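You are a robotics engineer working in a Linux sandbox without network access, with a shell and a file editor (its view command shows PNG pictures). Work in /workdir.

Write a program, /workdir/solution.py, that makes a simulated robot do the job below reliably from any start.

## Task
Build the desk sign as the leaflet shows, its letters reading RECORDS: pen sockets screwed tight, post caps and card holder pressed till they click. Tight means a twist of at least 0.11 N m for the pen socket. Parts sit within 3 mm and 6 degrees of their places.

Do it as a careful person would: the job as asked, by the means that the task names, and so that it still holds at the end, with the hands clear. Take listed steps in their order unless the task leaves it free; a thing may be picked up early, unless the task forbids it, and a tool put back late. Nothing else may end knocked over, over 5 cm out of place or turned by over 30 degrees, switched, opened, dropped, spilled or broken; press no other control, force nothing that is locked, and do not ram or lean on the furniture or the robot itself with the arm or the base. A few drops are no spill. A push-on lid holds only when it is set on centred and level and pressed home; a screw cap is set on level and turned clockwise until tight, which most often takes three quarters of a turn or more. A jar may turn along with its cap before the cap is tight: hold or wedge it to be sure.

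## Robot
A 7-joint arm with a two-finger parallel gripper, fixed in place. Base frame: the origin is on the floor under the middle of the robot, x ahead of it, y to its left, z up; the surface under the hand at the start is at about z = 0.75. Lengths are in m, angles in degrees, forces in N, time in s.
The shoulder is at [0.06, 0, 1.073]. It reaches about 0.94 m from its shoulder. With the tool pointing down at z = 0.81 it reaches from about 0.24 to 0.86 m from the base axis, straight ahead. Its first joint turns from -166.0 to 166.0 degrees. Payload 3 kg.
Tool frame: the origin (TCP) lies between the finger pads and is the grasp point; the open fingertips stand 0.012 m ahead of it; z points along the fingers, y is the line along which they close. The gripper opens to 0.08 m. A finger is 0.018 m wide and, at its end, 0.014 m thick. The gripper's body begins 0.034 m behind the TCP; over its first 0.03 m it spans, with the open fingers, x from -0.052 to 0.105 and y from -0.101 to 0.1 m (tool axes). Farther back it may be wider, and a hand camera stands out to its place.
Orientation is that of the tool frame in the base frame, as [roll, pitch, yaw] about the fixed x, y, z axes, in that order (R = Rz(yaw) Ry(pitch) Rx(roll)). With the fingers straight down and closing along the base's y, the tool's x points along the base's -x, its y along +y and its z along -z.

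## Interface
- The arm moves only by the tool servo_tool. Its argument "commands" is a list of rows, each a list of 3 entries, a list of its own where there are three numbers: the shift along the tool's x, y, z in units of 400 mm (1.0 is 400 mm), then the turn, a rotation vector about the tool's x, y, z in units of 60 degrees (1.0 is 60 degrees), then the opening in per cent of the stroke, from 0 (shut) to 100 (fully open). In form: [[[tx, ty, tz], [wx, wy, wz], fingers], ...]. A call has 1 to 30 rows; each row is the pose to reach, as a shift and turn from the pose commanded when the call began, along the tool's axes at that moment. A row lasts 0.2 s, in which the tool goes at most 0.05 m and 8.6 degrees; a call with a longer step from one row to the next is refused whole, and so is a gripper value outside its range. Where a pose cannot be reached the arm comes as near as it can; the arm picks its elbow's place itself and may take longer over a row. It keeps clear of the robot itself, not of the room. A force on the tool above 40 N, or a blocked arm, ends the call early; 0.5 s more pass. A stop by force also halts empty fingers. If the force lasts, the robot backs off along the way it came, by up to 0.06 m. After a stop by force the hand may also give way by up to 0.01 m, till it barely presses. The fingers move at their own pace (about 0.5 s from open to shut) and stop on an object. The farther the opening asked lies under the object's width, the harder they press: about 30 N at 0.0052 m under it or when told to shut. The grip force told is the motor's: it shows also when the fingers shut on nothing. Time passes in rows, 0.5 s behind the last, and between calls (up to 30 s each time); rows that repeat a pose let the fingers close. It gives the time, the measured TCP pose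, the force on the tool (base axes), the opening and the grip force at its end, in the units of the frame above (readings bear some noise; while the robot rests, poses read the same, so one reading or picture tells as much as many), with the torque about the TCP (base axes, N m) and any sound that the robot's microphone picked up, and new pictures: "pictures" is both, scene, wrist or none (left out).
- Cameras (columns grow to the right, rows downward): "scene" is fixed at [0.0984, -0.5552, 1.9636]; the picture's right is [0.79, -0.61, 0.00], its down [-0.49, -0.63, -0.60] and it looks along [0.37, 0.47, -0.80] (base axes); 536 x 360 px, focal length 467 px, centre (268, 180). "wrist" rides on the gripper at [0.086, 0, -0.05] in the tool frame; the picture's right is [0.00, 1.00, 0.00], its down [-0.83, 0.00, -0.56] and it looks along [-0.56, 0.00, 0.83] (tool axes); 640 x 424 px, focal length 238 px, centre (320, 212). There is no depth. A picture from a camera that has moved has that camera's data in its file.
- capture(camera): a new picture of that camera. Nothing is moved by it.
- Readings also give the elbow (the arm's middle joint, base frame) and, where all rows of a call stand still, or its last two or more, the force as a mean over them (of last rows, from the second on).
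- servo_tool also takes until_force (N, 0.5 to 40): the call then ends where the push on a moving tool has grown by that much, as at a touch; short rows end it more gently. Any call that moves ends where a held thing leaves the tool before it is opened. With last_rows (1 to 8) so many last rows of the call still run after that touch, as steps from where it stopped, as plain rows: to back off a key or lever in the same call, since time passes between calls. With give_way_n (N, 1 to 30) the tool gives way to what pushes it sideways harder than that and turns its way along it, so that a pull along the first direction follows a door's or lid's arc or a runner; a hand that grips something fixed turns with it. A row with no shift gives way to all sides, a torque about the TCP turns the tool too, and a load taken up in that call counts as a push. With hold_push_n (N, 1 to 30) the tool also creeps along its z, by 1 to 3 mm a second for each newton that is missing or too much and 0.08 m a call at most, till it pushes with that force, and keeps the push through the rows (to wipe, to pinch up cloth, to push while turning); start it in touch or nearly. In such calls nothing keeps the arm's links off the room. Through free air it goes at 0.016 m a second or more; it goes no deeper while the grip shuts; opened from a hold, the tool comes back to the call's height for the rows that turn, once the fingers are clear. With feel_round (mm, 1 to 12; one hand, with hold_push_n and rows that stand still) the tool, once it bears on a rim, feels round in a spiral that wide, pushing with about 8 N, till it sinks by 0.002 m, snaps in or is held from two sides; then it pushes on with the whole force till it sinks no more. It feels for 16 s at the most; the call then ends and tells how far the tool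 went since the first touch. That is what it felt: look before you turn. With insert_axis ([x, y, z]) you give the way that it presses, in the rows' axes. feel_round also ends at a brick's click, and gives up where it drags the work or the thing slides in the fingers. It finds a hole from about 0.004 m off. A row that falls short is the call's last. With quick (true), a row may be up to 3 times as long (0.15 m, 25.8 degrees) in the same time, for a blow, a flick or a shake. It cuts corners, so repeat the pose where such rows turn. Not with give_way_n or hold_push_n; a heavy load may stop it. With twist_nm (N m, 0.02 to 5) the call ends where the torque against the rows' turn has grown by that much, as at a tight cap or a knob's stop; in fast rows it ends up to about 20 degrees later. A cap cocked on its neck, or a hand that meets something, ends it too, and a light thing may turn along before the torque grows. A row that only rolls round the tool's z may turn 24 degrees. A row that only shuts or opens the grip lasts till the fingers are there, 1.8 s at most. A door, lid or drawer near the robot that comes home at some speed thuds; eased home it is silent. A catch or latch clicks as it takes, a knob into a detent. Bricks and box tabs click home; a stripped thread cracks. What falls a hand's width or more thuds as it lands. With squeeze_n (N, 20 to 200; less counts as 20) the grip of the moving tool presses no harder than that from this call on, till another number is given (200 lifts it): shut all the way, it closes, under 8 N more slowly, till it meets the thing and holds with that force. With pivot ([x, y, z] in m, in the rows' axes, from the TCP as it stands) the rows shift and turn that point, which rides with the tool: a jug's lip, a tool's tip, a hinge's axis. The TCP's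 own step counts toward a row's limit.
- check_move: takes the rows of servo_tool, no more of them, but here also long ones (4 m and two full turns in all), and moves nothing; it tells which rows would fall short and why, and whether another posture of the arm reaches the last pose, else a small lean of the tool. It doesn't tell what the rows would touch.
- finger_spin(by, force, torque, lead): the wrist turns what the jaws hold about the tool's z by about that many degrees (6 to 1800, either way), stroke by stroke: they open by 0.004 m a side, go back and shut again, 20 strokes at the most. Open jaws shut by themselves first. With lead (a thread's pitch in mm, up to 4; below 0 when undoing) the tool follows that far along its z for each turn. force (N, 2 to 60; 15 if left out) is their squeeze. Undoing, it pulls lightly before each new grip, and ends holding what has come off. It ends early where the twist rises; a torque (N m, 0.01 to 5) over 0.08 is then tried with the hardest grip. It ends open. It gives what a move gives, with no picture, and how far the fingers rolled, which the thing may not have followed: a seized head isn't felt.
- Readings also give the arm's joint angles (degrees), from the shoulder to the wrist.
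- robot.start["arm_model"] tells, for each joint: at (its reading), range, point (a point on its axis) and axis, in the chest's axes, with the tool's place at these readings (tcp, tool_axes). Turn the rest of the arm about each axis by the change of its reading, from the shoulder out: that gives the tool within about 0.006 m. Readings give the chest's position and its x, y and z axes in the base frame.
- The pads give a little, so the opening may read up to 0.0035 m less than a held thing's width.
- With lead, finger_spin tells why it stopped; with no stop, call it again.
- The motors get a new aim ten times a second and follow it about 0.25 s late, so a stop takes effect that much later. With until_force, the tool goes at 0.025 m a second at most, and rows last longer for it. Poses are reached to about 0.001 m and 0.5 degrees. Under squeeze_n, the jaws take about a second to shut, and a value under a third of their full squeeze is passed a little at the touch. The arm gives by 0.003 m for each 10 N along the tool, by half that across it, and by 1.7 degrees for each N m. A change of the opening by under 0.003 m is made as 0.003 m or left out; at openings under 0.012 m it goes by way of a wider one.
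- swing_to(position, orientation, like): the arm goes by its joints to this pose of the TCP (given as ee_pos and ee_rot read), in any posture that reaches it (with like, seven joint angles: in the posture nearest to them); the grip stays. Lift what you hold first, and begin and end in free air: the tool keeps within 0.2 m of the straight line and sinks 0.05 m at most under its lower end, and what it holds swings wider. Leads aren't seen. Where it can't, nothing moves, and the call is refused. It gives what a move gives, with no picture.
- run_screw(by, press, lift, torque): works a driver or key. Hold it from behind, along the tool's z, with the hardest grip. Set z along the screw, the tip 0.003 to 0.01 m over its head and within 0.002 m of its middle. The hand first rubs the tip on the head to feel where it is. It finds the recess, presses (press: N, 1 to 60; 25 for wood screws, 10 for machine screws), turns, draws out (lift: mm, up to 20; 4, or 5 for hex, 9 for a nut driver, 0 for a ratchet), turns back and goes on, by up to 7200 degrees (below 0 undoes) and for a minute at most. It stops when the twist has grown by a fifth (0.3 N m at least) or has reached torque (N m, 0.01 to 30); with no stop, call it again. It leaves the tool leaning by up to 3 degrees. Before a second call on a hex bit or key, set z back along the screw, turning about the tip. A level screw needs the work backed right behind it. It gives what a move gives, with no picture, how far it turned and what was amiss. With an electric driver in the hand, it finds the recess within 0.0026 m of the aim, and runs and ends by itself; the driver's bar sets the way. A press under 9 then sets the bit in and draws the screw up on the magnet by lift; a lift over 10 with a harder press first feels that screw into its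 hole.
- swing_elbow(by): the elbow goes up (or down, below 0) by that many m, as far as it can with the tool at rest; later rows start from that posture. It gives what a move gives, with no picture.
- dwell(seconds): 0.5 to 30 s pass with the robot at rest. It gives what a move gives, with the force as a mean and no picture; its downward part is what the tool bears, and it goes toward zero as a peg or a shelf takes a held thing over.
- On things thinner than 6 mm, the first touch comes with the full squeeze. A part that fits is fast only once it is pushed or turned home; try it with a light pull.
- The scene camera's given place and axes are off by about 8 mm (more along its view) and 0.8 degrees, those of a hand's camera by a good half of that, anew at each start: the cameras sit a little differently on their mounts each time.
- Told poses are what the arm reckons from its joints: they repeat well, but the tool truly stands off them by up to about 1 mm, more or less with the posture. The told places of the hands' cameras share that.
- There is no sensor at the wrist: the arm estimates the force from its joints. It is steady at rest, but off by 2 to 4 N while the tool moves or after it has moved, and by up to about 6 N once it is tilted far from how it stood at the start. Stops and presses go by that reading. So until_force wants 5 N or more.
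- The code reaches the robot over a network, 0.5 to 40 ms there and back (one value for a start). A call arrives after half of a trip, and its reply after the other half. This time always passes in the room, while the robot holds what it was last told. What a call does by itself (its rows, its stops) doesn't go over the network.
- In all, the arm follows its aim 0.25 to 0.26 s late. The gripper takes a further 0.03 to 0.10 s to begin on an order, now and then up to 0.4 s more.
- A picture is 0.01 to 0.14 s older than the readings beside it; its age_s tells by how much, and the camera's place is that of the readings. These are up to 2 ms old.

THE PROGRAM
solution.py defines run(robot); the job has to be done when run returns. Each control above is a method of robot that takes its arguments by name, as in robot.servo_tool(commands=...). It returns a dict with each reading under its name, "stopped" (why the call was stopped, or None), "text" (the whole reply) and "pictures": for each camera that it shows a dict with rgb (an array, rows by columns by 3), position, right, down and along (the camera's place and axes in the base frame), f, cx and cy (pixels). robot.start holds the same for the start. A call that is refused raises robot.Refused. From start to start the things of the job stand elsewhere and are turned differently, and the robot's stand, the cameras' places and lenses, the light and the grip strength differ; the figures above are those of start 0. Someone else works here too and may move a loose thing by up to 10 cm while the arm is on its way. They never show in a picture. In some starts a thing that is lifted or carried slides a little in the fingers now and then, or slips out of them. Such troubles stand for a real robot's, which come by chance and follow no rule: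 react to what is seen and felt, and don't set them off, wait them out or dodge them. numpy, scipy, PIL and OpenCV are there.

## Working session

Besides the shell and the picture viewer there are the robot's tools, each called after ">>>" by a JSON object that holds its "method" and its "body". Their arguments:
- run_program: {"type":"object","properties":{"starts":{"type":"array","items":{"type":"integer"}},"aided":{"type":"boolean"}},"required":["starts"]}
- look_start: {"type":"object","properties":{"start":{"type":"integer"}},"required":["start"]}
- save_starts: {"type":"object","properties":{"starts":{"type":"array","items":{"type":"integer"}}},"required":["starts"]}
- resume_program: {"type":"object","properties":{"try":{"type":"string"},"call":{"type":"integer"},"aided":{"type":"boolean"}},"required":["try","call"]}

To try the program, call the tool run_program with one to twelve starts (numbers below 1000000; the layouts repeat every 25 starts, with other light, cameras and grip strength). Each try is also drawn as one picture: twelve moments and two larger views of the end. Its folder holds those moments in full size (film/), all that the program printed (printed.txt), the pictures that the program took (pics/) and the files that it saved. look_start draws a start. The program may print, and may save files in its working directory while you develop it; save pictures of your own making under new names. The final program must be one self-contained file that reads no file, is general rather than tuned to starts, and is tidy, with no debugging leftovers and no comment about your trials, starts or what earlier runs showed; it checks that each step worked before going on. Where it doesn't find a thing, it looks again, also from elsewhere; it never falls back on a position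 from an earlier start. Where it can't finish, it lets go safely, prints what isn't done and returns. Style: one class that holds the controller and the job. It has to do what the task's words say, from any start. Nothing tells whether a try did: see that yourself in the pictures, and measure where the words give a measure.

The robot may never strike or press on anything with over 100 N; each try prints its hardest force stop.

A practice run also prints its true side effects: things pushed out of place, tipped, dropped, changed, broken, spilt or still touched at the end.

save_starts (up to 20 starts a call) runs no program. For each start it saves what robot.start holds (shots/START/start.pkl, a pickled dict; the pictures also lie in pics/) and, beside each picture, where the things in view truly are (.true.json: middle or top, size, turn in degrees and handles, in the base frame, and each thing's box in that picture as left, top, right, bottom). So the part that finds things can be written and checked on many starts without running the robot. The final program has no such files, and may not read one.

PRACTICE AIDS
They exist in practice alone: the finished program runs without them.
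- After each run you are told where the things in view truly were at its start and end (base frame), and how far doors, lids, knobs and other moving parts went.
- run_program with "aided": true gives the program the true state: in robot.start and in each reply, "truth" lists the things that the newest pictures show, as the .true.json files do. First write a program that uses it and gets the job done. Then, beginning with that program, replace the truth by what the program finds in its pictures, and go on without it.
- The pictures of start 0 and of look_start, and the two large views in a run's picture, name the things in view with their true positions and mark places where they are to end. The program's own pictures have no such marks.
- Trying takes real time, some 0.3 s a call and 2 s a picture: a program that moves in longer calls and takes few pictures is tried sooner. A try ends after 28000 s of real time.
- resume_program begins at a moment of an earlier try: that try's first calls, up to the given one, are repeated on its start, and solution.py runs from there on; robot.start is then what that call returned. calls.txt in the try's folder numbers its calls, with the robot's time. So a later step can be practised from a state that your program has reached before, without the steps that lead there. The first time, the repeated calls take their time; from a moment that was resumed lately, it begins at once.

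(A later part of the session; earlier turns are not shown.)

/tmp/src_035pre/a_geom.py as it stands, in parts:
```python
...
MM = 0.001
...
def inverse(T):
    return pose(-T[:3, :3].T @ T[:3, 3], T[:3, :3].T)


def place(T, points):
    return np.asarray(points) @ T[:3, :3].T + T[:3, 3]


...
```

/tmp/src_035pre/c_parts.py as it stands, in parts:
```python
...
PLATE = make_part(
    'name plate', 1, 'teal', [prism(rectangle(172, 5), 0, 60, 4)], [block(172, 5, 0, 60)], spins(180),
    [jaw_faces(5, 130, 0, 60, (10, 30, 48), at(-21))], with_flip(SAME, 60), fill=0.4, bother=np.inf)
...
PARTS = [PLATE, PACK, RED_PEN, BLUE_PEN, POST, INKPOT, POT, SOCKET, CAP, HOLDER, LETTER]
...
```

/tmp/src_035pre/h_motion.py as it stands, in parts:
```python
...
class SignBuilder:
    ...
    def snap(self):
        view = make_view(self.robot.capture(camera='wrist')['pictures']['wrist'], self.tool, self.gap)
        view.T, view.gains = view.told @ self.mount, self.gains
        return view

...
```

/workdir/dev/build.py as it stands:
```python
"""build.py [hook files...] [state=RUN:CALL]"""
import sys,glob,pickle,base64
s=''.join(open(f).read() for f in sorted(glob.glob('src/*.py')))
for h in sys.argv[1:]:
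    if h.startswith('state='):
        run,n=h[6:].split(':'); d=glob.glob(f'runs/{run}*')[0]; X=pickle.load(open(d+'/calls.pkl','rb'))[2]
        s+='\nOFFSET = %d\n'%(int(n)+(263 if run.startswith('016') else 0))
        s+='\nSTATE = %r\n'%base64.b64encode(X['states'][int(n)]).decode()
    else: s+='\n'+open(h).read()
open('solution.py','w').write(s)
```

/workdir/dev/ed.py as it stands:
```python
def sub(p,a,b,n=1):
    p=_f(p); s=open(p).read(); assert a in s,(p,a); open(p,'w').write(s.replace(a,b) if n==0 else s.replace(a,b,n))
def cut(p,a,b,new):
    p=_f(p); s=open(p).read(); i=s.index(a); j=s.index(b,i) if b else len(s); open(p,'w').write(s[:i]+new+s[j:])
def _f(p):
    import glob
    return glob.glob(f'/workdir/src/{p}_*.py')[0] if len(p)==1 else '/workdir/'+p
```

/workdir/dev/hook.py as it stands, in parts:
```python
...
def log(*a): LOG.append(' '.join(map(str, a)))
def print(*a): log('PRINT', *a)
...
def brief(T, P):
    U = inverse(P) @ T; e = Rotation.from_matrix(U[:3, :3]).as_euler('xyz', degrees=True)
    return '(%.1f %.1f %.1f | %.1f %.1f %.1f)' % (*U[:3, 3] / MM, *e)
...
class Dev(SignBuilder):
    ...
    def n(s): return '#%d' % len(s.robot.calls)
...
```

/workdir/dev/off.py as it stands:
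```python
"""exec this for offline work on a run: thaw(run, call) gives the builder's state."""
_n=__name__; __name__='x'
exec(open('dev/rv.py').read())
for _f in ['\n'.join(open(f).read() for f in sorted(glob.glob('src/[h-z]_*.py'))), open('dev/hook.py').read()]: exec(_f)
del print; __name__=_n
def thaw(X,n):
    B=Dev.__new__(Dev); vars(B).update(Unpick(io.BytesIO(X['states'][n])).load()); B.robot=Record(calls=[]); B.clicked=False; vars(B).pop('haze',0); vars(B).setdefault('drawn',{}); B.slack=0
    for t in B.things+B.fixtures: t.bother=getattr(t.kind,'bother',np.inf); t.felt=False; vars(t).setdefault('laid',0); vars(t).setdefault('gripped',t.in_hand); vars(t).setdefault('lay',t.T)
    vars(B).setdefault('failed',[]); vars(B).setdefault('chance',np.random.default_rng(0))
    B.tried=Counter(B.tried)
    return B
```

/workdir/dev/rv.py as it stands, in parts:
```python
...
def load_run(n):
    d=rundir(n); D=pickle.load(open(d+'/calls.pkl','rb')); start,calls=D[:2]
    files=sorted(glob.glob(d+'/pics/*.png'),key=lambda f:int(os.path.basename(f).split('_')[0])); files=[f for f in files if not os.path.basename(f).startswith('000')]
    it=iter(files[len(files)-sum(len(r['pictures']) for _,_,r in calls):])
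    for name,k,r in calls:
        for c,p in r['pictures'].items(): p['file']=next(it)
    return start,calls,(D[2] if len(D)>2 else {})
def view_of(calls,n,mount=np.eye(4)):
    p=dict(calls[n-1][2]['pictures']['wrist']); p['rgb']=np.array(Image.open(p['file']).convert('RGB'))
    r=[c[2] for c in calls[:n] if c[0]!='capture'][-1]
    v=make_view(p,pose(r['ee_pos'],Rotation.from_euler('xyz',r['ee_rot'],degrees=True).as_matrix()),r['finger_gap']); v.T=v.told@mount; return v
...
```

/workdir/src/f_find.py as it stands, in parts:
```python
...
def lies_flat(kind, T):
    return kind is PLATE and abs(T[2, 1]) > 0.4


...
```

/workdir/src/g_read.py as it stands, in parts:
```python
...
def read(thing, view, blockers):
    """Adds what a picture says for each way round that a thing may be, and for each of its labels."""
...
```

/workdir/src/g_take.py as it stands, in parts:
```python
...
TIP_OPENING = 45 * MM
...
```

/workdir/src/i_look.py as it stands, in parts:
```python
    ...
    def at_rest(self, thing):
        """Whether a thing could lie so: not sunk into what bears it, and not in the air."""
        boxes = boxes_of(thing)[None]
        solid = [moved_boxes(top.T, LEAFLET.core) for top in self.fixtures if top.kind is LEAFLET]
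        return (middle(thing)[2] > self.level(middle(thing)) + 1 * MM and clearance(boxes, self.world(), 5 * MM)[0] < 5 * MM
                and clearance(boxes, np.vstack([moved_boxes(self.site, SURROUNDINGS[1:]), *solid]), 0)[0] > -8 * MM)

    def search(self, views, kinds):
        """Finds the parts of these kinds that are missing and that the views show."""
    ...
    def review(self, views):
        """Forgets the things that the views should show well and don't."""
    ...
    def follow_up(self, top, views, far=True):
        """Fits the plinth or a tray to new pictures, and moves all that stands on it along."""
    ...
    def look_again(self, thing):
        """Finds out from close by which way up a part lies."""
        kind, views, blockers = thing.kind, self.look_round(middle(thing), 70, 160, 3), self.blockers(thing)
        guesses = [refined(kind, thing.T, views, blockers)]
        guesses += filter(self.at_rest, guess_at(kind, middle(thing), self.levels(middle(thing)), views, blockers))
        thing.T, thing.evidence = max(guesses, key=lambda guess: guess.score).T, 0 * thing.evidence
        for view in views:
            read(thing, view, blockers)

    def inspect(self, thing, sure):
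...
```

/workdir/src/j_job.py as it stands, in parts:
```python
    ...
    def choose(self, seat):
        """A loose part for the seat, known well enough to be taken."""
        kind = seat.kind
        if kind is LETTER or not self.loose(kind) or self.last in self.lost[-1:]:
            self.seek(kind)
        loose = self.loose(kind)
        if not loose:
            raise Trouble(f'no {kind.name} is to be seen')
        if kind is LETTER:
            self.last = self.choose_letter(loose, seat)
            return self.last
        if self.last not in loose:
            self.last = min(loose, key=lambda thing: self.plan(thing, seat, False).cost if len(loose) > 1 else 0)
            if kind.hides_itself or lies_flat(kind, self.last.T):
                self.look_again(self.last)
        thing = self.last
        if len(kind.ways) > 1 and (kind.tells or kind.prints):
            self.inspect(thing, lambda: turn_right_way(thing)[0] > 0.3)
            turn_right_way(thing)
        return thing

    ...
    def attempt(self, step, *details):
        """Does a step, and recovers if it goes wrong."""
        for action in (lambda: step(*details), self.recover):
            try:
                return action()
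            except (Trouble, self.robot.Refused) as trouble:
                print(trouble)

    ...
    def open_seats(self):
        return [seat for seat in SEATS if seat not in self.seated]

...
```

```bash
cd /workdir; cat > dev/t66.py <<'EOF'
exec(open('dev/off.py').read())
start,calls,X=load_run('035_start125')
B=thaw(X,266); views=[]
for k in range(267,276):
    if 'wrist' in calls[k-1][2]['pictures']:
        v=view_of(calls,k,B.mount); v.gains=B.gains; views.append(v); print(k)
for top in (B.plinth,*B.trays): B.follow_up(top,views)
B.review(views)
g0=guess_at
def guess_at(kind,spot,*a):
    r=g0(kind,spot,*a)
    if kind is PLATE: print((place(inverse(B.site),spot)/MM).round(),[(brief(t.T,B.site),round(t.score,2),B.at_rest(t)) for t in r])
    return r
B.search(views,PARTS); P=[t for t in B.things if t.kind is PLATE]
print([(brief(t.T,B.site),round(t.score,2),t.evidence.ravel().round(1)) for t in P])
EOF
OMP_NUM_THREADS=1 python dev/t66.py;  python dev/rv.py 035_start125 full=1 dots=0 268 271 275 278
```

```text
269
272
275
[-396.  140.    7.] [('(-329.1 81.2 16.5 | 90.0 0.0 169.0)', np.float64(0.85), np.True_)]
[-392.  112.   21.] [('(-329.1 81.2 16.5 | 90.0 0.0 169.0)', np.float64(0.85), np.True_)]
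[-264.  116.   21.] [('(-329.1 81.2 16.5 | 90.0 0.0 169.0)', np.float64(0.86), np.True_)]
[-296.   88.   21.] [('(-329.1 81.2 16.5 | 90.0 0.0 169.0)', np.float64(0.86), np.True_)]
[('(-329.1 81.2 16.5 | 90.0 0.0 169.0)', np.float64(0.86), array([ 1.4, -1.2]))]
```

View /workdir/v/a.png

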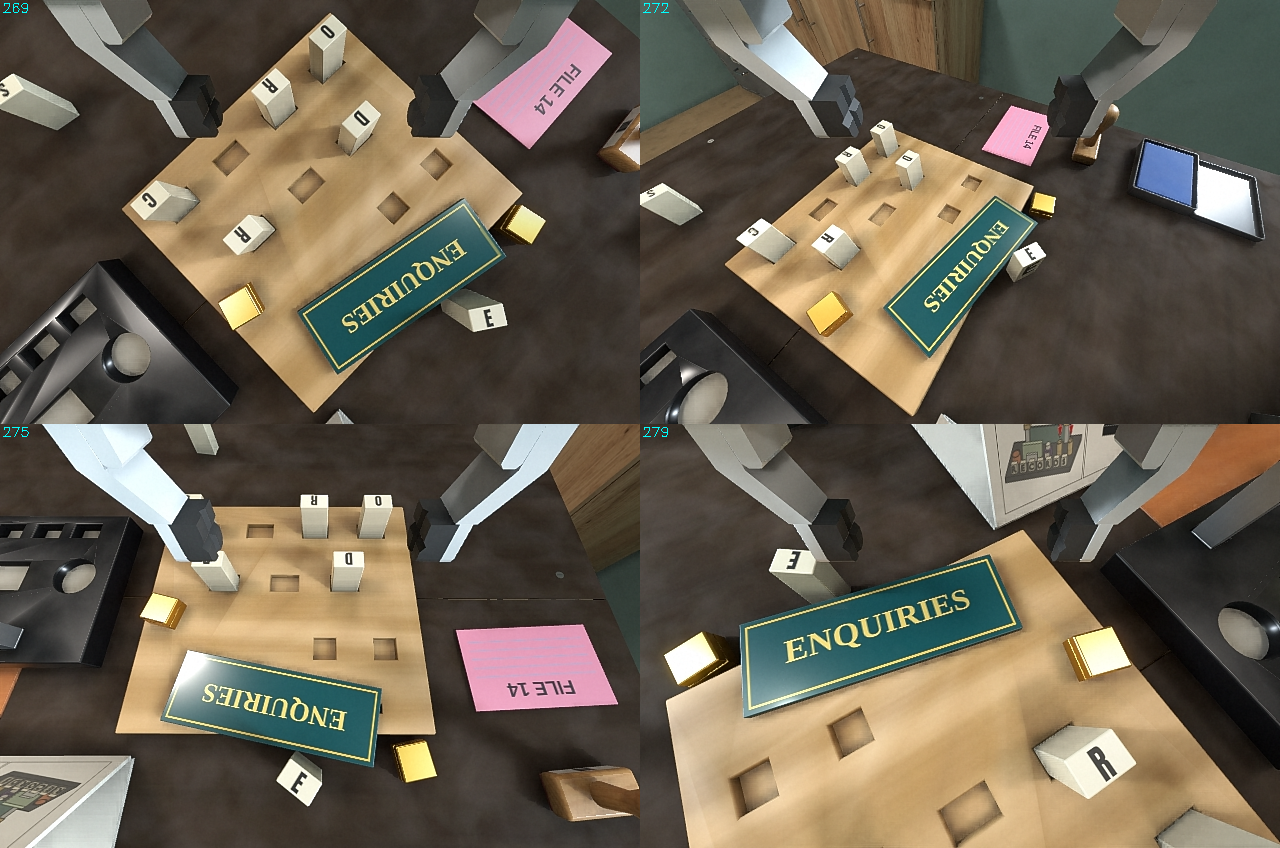

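```bash
cd /workdir; cat > /tmp/e6.py <<'EOF'
exec(open('dev/ed.py').read())
sub('j',"if kind.hides_itself or lies_flat(kind, self.last.T):","if kind.hides_itself:")
sub('i','''        thing.T, thing.evidence = max(guesses, key=lambda guess: guess.score).T, 0 * thing.evidence
        for view in views:
            read(thing, view, blockers)
''','''        thing.T = max(guesses, key=lambda guess: guess.score).T
''')
EOF
python /tmp/e6.py; cat > dev/x20.py <<'EOF'
def set_fingers(s, opening, **k):
    if s.opening == TIP_OPENING: s.snap(); log('  SNAP', s.n())
    SignBuilder.set_fingers(s, opening, **k)
Dev.set_fingers = set_fingers
def EXPERIMENT(B):
    for _ in range(8):
        seat = B.open_seats()[0]
        if seat.kind is not PLATE: break
        B.attempt(B.work_on, seat)
EOF
python dev/build.py dev/hook.py dev/x20.py state=034_start125:266
```

```text
(no output)
```

>>> {"method": "resume_program", "body": {"try": "034_start125", "call": 266}}

```text
start 125: the program ran to its end; ended at 743 s after 61 calls; force stops 0; side effects: none; picture: runs/036_start125/film.png
truly, at the start (base frame, m): sign plinth middle [0.635, 0.06, 0.766], turned -90.0 degrees; letter block middle [0.565, 0.415, 0.78], turned -90.0 degrees; letter block middle [0.786, 0.411, 0.772], turned 80.0 degrees; letter block middle [0.565, 0.295, 0.78], turned -90.0 degrees; letter block middle [0.565, 0.475, 0.78], turned -90.0 degrees; letter block middle [0.63, 0.325, 0.78], turned -90.0 degrees; letter block middle [0.63, 0.445, 0.78], turned -90.0 degrees; letter block middle [0.416, 0.268, 0.772], turned -98.0 degrees; grooved post middle [0.698, 0.48, 0.802], turned -90.0 degrees; grooved post middle [0.698, 0.425, 0.802], turned -90.0 degrees; name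 plate middle [0.75, 0.385, 0.788], turned -90.0 degrees; red desk pen middle [0.734, -0.363, 0.834], turned -90.0 degrees; blue desk pen middle [0.735, -0.303, 0.834], turned -90.0 degrees; clip pot middle [0.642, -0.209, 0.781], turned -18.0 degrees; card pack middle [0.735, -0.2, 0.794], turned -90.0 degrees; violet inkpot middle [0.604, -0.275, 0.791], turned -15.0 degrees
truly, at the end (base frame, m): sign plinth middle [0.635, 0.058, 0.766], turned -90.0 degrees; letter block middle [0.565, 0.417, 0.78], turned -90.0 degrees; letter block middle [0.797, 0.408, 0.772], turned 56.0 degrees; letter block middle [0.565, 0.297, 0.78], turned -90.0 degrees; letter block middle [0.565, 0.477, 0.78], turned -90.0 degrees; letter block middle [0.63, 0.327, 0.78], turned -90.0 degrees; letter block middle [0.63, 0.447, 0.78], turned -90.0 degrees; letter block middle [0.416, 0.268, 0.772], turned -98.0 degrees; grooved post middle [0.694, -0.032, 0.802], turned 90.0 degrees; grooved post middle [0.693, 0.149, 0.802], turned -90.0 degrees; name plate middle [0.693, 0.059, 0.804], turned 90.0 degrees; red desk pen middle [0.622, -0.366, 0.834], turned -90.0 degrees; blue desk pen middle [0.623, -0.306, 0.834], turned -90.0 degrees; clip pot middle [0.525, -0.209, 0.781], turned -18.0 degrees; card pack middle [0.618, -0.201, 0.794], turned -90.0 degrees; violet inkpot middle [0.487, -0.275, 0.791], turned -15.0 degrees
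the post cap slipped out; calls 327 cpu 5
```

```bash
cd /workdir; cut -c1-200 runs/036_start125/log.txt | grep -v "follow\|refit.*letter\|refit.*cap" | head -90
```

```text
STEP #266 4 name plate  
  FORGET #275 letter (-351.4 150.1 -0.0 | -0.0 0.0 169.8)
  FOUND #275 name plate 0.86 (-329.2 81.4 16.5 | 90.0 0.0 169.0)
  FOUND #275 letter 0.84 (-347.8 160.6 -0.0 | -0.0 0.0 146.4)
  SEEK #275 name plate 1 -> 0
  STANDUP #275 (-329.3 82.9 16.5 | 90.0 -0.0 168.8) [ 1.4 -1.2]
  TAKE #275 post cap None (-217.6 29.7 14.0 | -0.0 0.0 166.5) tool (-217.6 29.7 33.0 | -180.0 -0.0 -13.5) open 31 cost 5.3 aside cpu 4
     #280 servo_ until_for=9 z 33.2 F [2.7, 0.1, 3.1] gap 39.4  
     #283 servo_  z 44.6 F [2.0, -0.8, 2.8] gap 0.0 row 3: the held thing left the tool 
  FORGET #283 post cap (-216.0 28.9 25.2 | 0.3 0.0 166.0)
PRINT the post cap slipped out
STEP #285 4 name plate  
  STANDUP #285 (-329.3 82.9 16.5 | 90.0 -0.0 168.8) [ 1.4 -1.2]
  TAKE #285 name plate None (-329.2 81.4 16.5 | 90.0 0.0 169.0) tool (-323.4 110.9 27.2 | -180.0 -0.0 -11.0) open 66 cost 2.4 aside cpu 4
   refit #288 name plate 0.55 (-328.9 81.6 16.5 | 90.0 0.0 169.0) [0.3 0.2 0.0 | -0.0 -0.0 -0.1] [ 1.8 -1.6]
     #290 servo_ until_for=9 z 27.4 F [1.2, 0.1, 3.5] gap 65.8  
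   refit #291 name plate 0.46 (-328.9 82.1 16.5 | 90.0 0.0 169.2) [-0.2 0.4 0.0 | -0.0 -0.0 0.3] [ 2. -2.]
     #296 servo_ until_for=9 z 51.8 F [2.4, 1.5, 2.5] gap 59.2  
     #297 servo_ until_for=6 z 37.6 F [1.2, -0.1, 2.1] gap 59.2 row 18: touch 
   refit #300 name plate 0.80 (-195.1 -0.7 2.0 | 56.0 -0.0 89.9) [0.9 0.1 0.0 | -0.0 -0.0 -0.3] [ 2.2 -2.5]
STEP #300 4 name plate  
  STANDUP #300 (-195.5 0.2 2.1 | 56.0 0.0 89.7) [ 2.2 -2.5]
     #302 servo_ until_for=7 z 37.8 F [0.4, 0.7, 1.6] gap 46.4  
     #303 servo_ until_for=15 z 56.5 F [0.4, -0.2, 2.5] gap 43.8  
  SNAP #304
     #309 servo_ until_for=15 z 64.2 F [1.9, 1.7, 2.3] gap 4.3  
     #310 servo_ until_for=15 z 56.4 F [1.4, 0.9, 3.9] gap 4.6 row 12: touch 
     #312 servo_ until_for=9 z 34.1 F [0.5, 0.6, 2.3] gap 12.5  
   hold #315 0.75 [-1.0 -0.2 -0.0 | -0.0 -0.5 0.2]
STEP #315 4 name plate  
  OVER #315
     #318 servo_ until_for=9 z 143.4 F [0.3, 0.1, 1.5] gap 4.9  
   hold #319 0.87 [0.1 0.3 0.4 | -0.1 0.2 -0.1]
   refit #319 post 0.90 (-88.7 57.6 8.0 | 0.0 -0.0 -1.0) [-0.3 -0.1 -0.0 | -0.0 -0.0 -1.2] [10.  -0.1]
   refit #319 post 0.86 (90.6 58.2 8.0 | -0.0 0.0 -179.8) [0.0 0.0 0.0 | 0.0 0.0 0.0] [ 7.8 -0.1]
   seat [-0.1 -0.0 -0.0 | 0.0 0.0 0.0]
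     #322 servo_ until_for=7 z 89.9 F [2.2, 0.0, 1.0] gap 4.9  
     #323 servo_ until_for=7 z 57.7 F [0.8, -0.7, 4.2] gap 4.9 row 26: touch 
   inserted #323 [0.4 0.5 -0.5 | 0.0 -0.2 0.1]
   refit #327 name plate 0.94 (0.7 58.2 24.0 | 0.0 -0.0 -0.1) [-0.0 0.1 -0.0 | 0.0 -0.0 -0.3] [ 2.2 -2.5]
   misfit 0.05
calls 327 cpu 5
```

```bash
cd /workdir && ls && ls src dev && wc -l src/*.py && ls runs | tail -20
```

```text
dev
pics
runs
shots
solution.py
src
start0
v
dev:
ba.py
base.py
build.py
c1.py
cache_things.py
cat.py
cl.py
clr.py
coarse.py
col.py
col2.py
crop.py
d2.py
d3.py
d4.py
d5.py
d6.py
d7.py
d8.py
d9.py
data.py
dims.py
ed.py
ends.py
faces.py
fake.py
fin.py
handview.py
hook.py
iktest.py
lg.sh
meas.py
mont.py
o2.py
o3.py
off.py
orth.py
rv.py
savestate.py
se.py
slides.py
smoke.py
stats.py
survey_job.py
t1.py
t10.py
t11.py
t12.py
t13.py
t14.py
t15.py
t16.py
t17.py
t18.py
t19.py
t2.py
t20.py
t21.py
t22.py
t23.py
t24.py
t25.py
t26.py
t27.py
t28.py
t29.py
t3.py
t30.py
t31.py
t32.py
t33.py
t34.py
t35.py
t36.py
t37.py
t4.py
t40.py
t41.py
t42.py
t43.py
t44.py
t45.py
t46.py
t47.py
t48.py
t49.py
t5.py
t50.py
t51.py
t52.py
t53.py
t54.py
t55.py
t56.py
t57.py
t58.py
t59.py
t6.py
t60.py
t61.py
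t62.py
t63.py
t64.py
t65.py
t66.py
t7.py
t8.py
t9.py
tri.py
u1.py
u2.py
u3.py
u4.py
u5.py
u6.py
u7.py
u8.py
watch.py
x1.py
x2.py
x20.py
x21.py
x3.py
x40.py
x41.py

src:
a_geom.py
b_shapes.py
c_parts.py
d_vision.py
e_arm.py
f_find.py
g_read.py
g_take.py
h_motion.py
i_look.py
j_job.py
    94 src/a_geom.py
   151 src/b_shapes.py
   124 src/c_parts.py
   215 src/d_vision.py
   130 src/e_arm.py
   189 src/f_find.py
   135 src/g_read.py
   222 src/g_take.py
   237 src/h_motion.py
   235 src/i_look.py
   710 src/j_job.py
  2442 total
033_start106
033_start95
033_start96
033_start97
033_start98
033_start99
034_start107
034_start108
034_start109
034_start111
034_start113
034_start114
034_start115
034_start116
034_start117
034_start118
034_start125
034_start150
035_start125
036_start125
```

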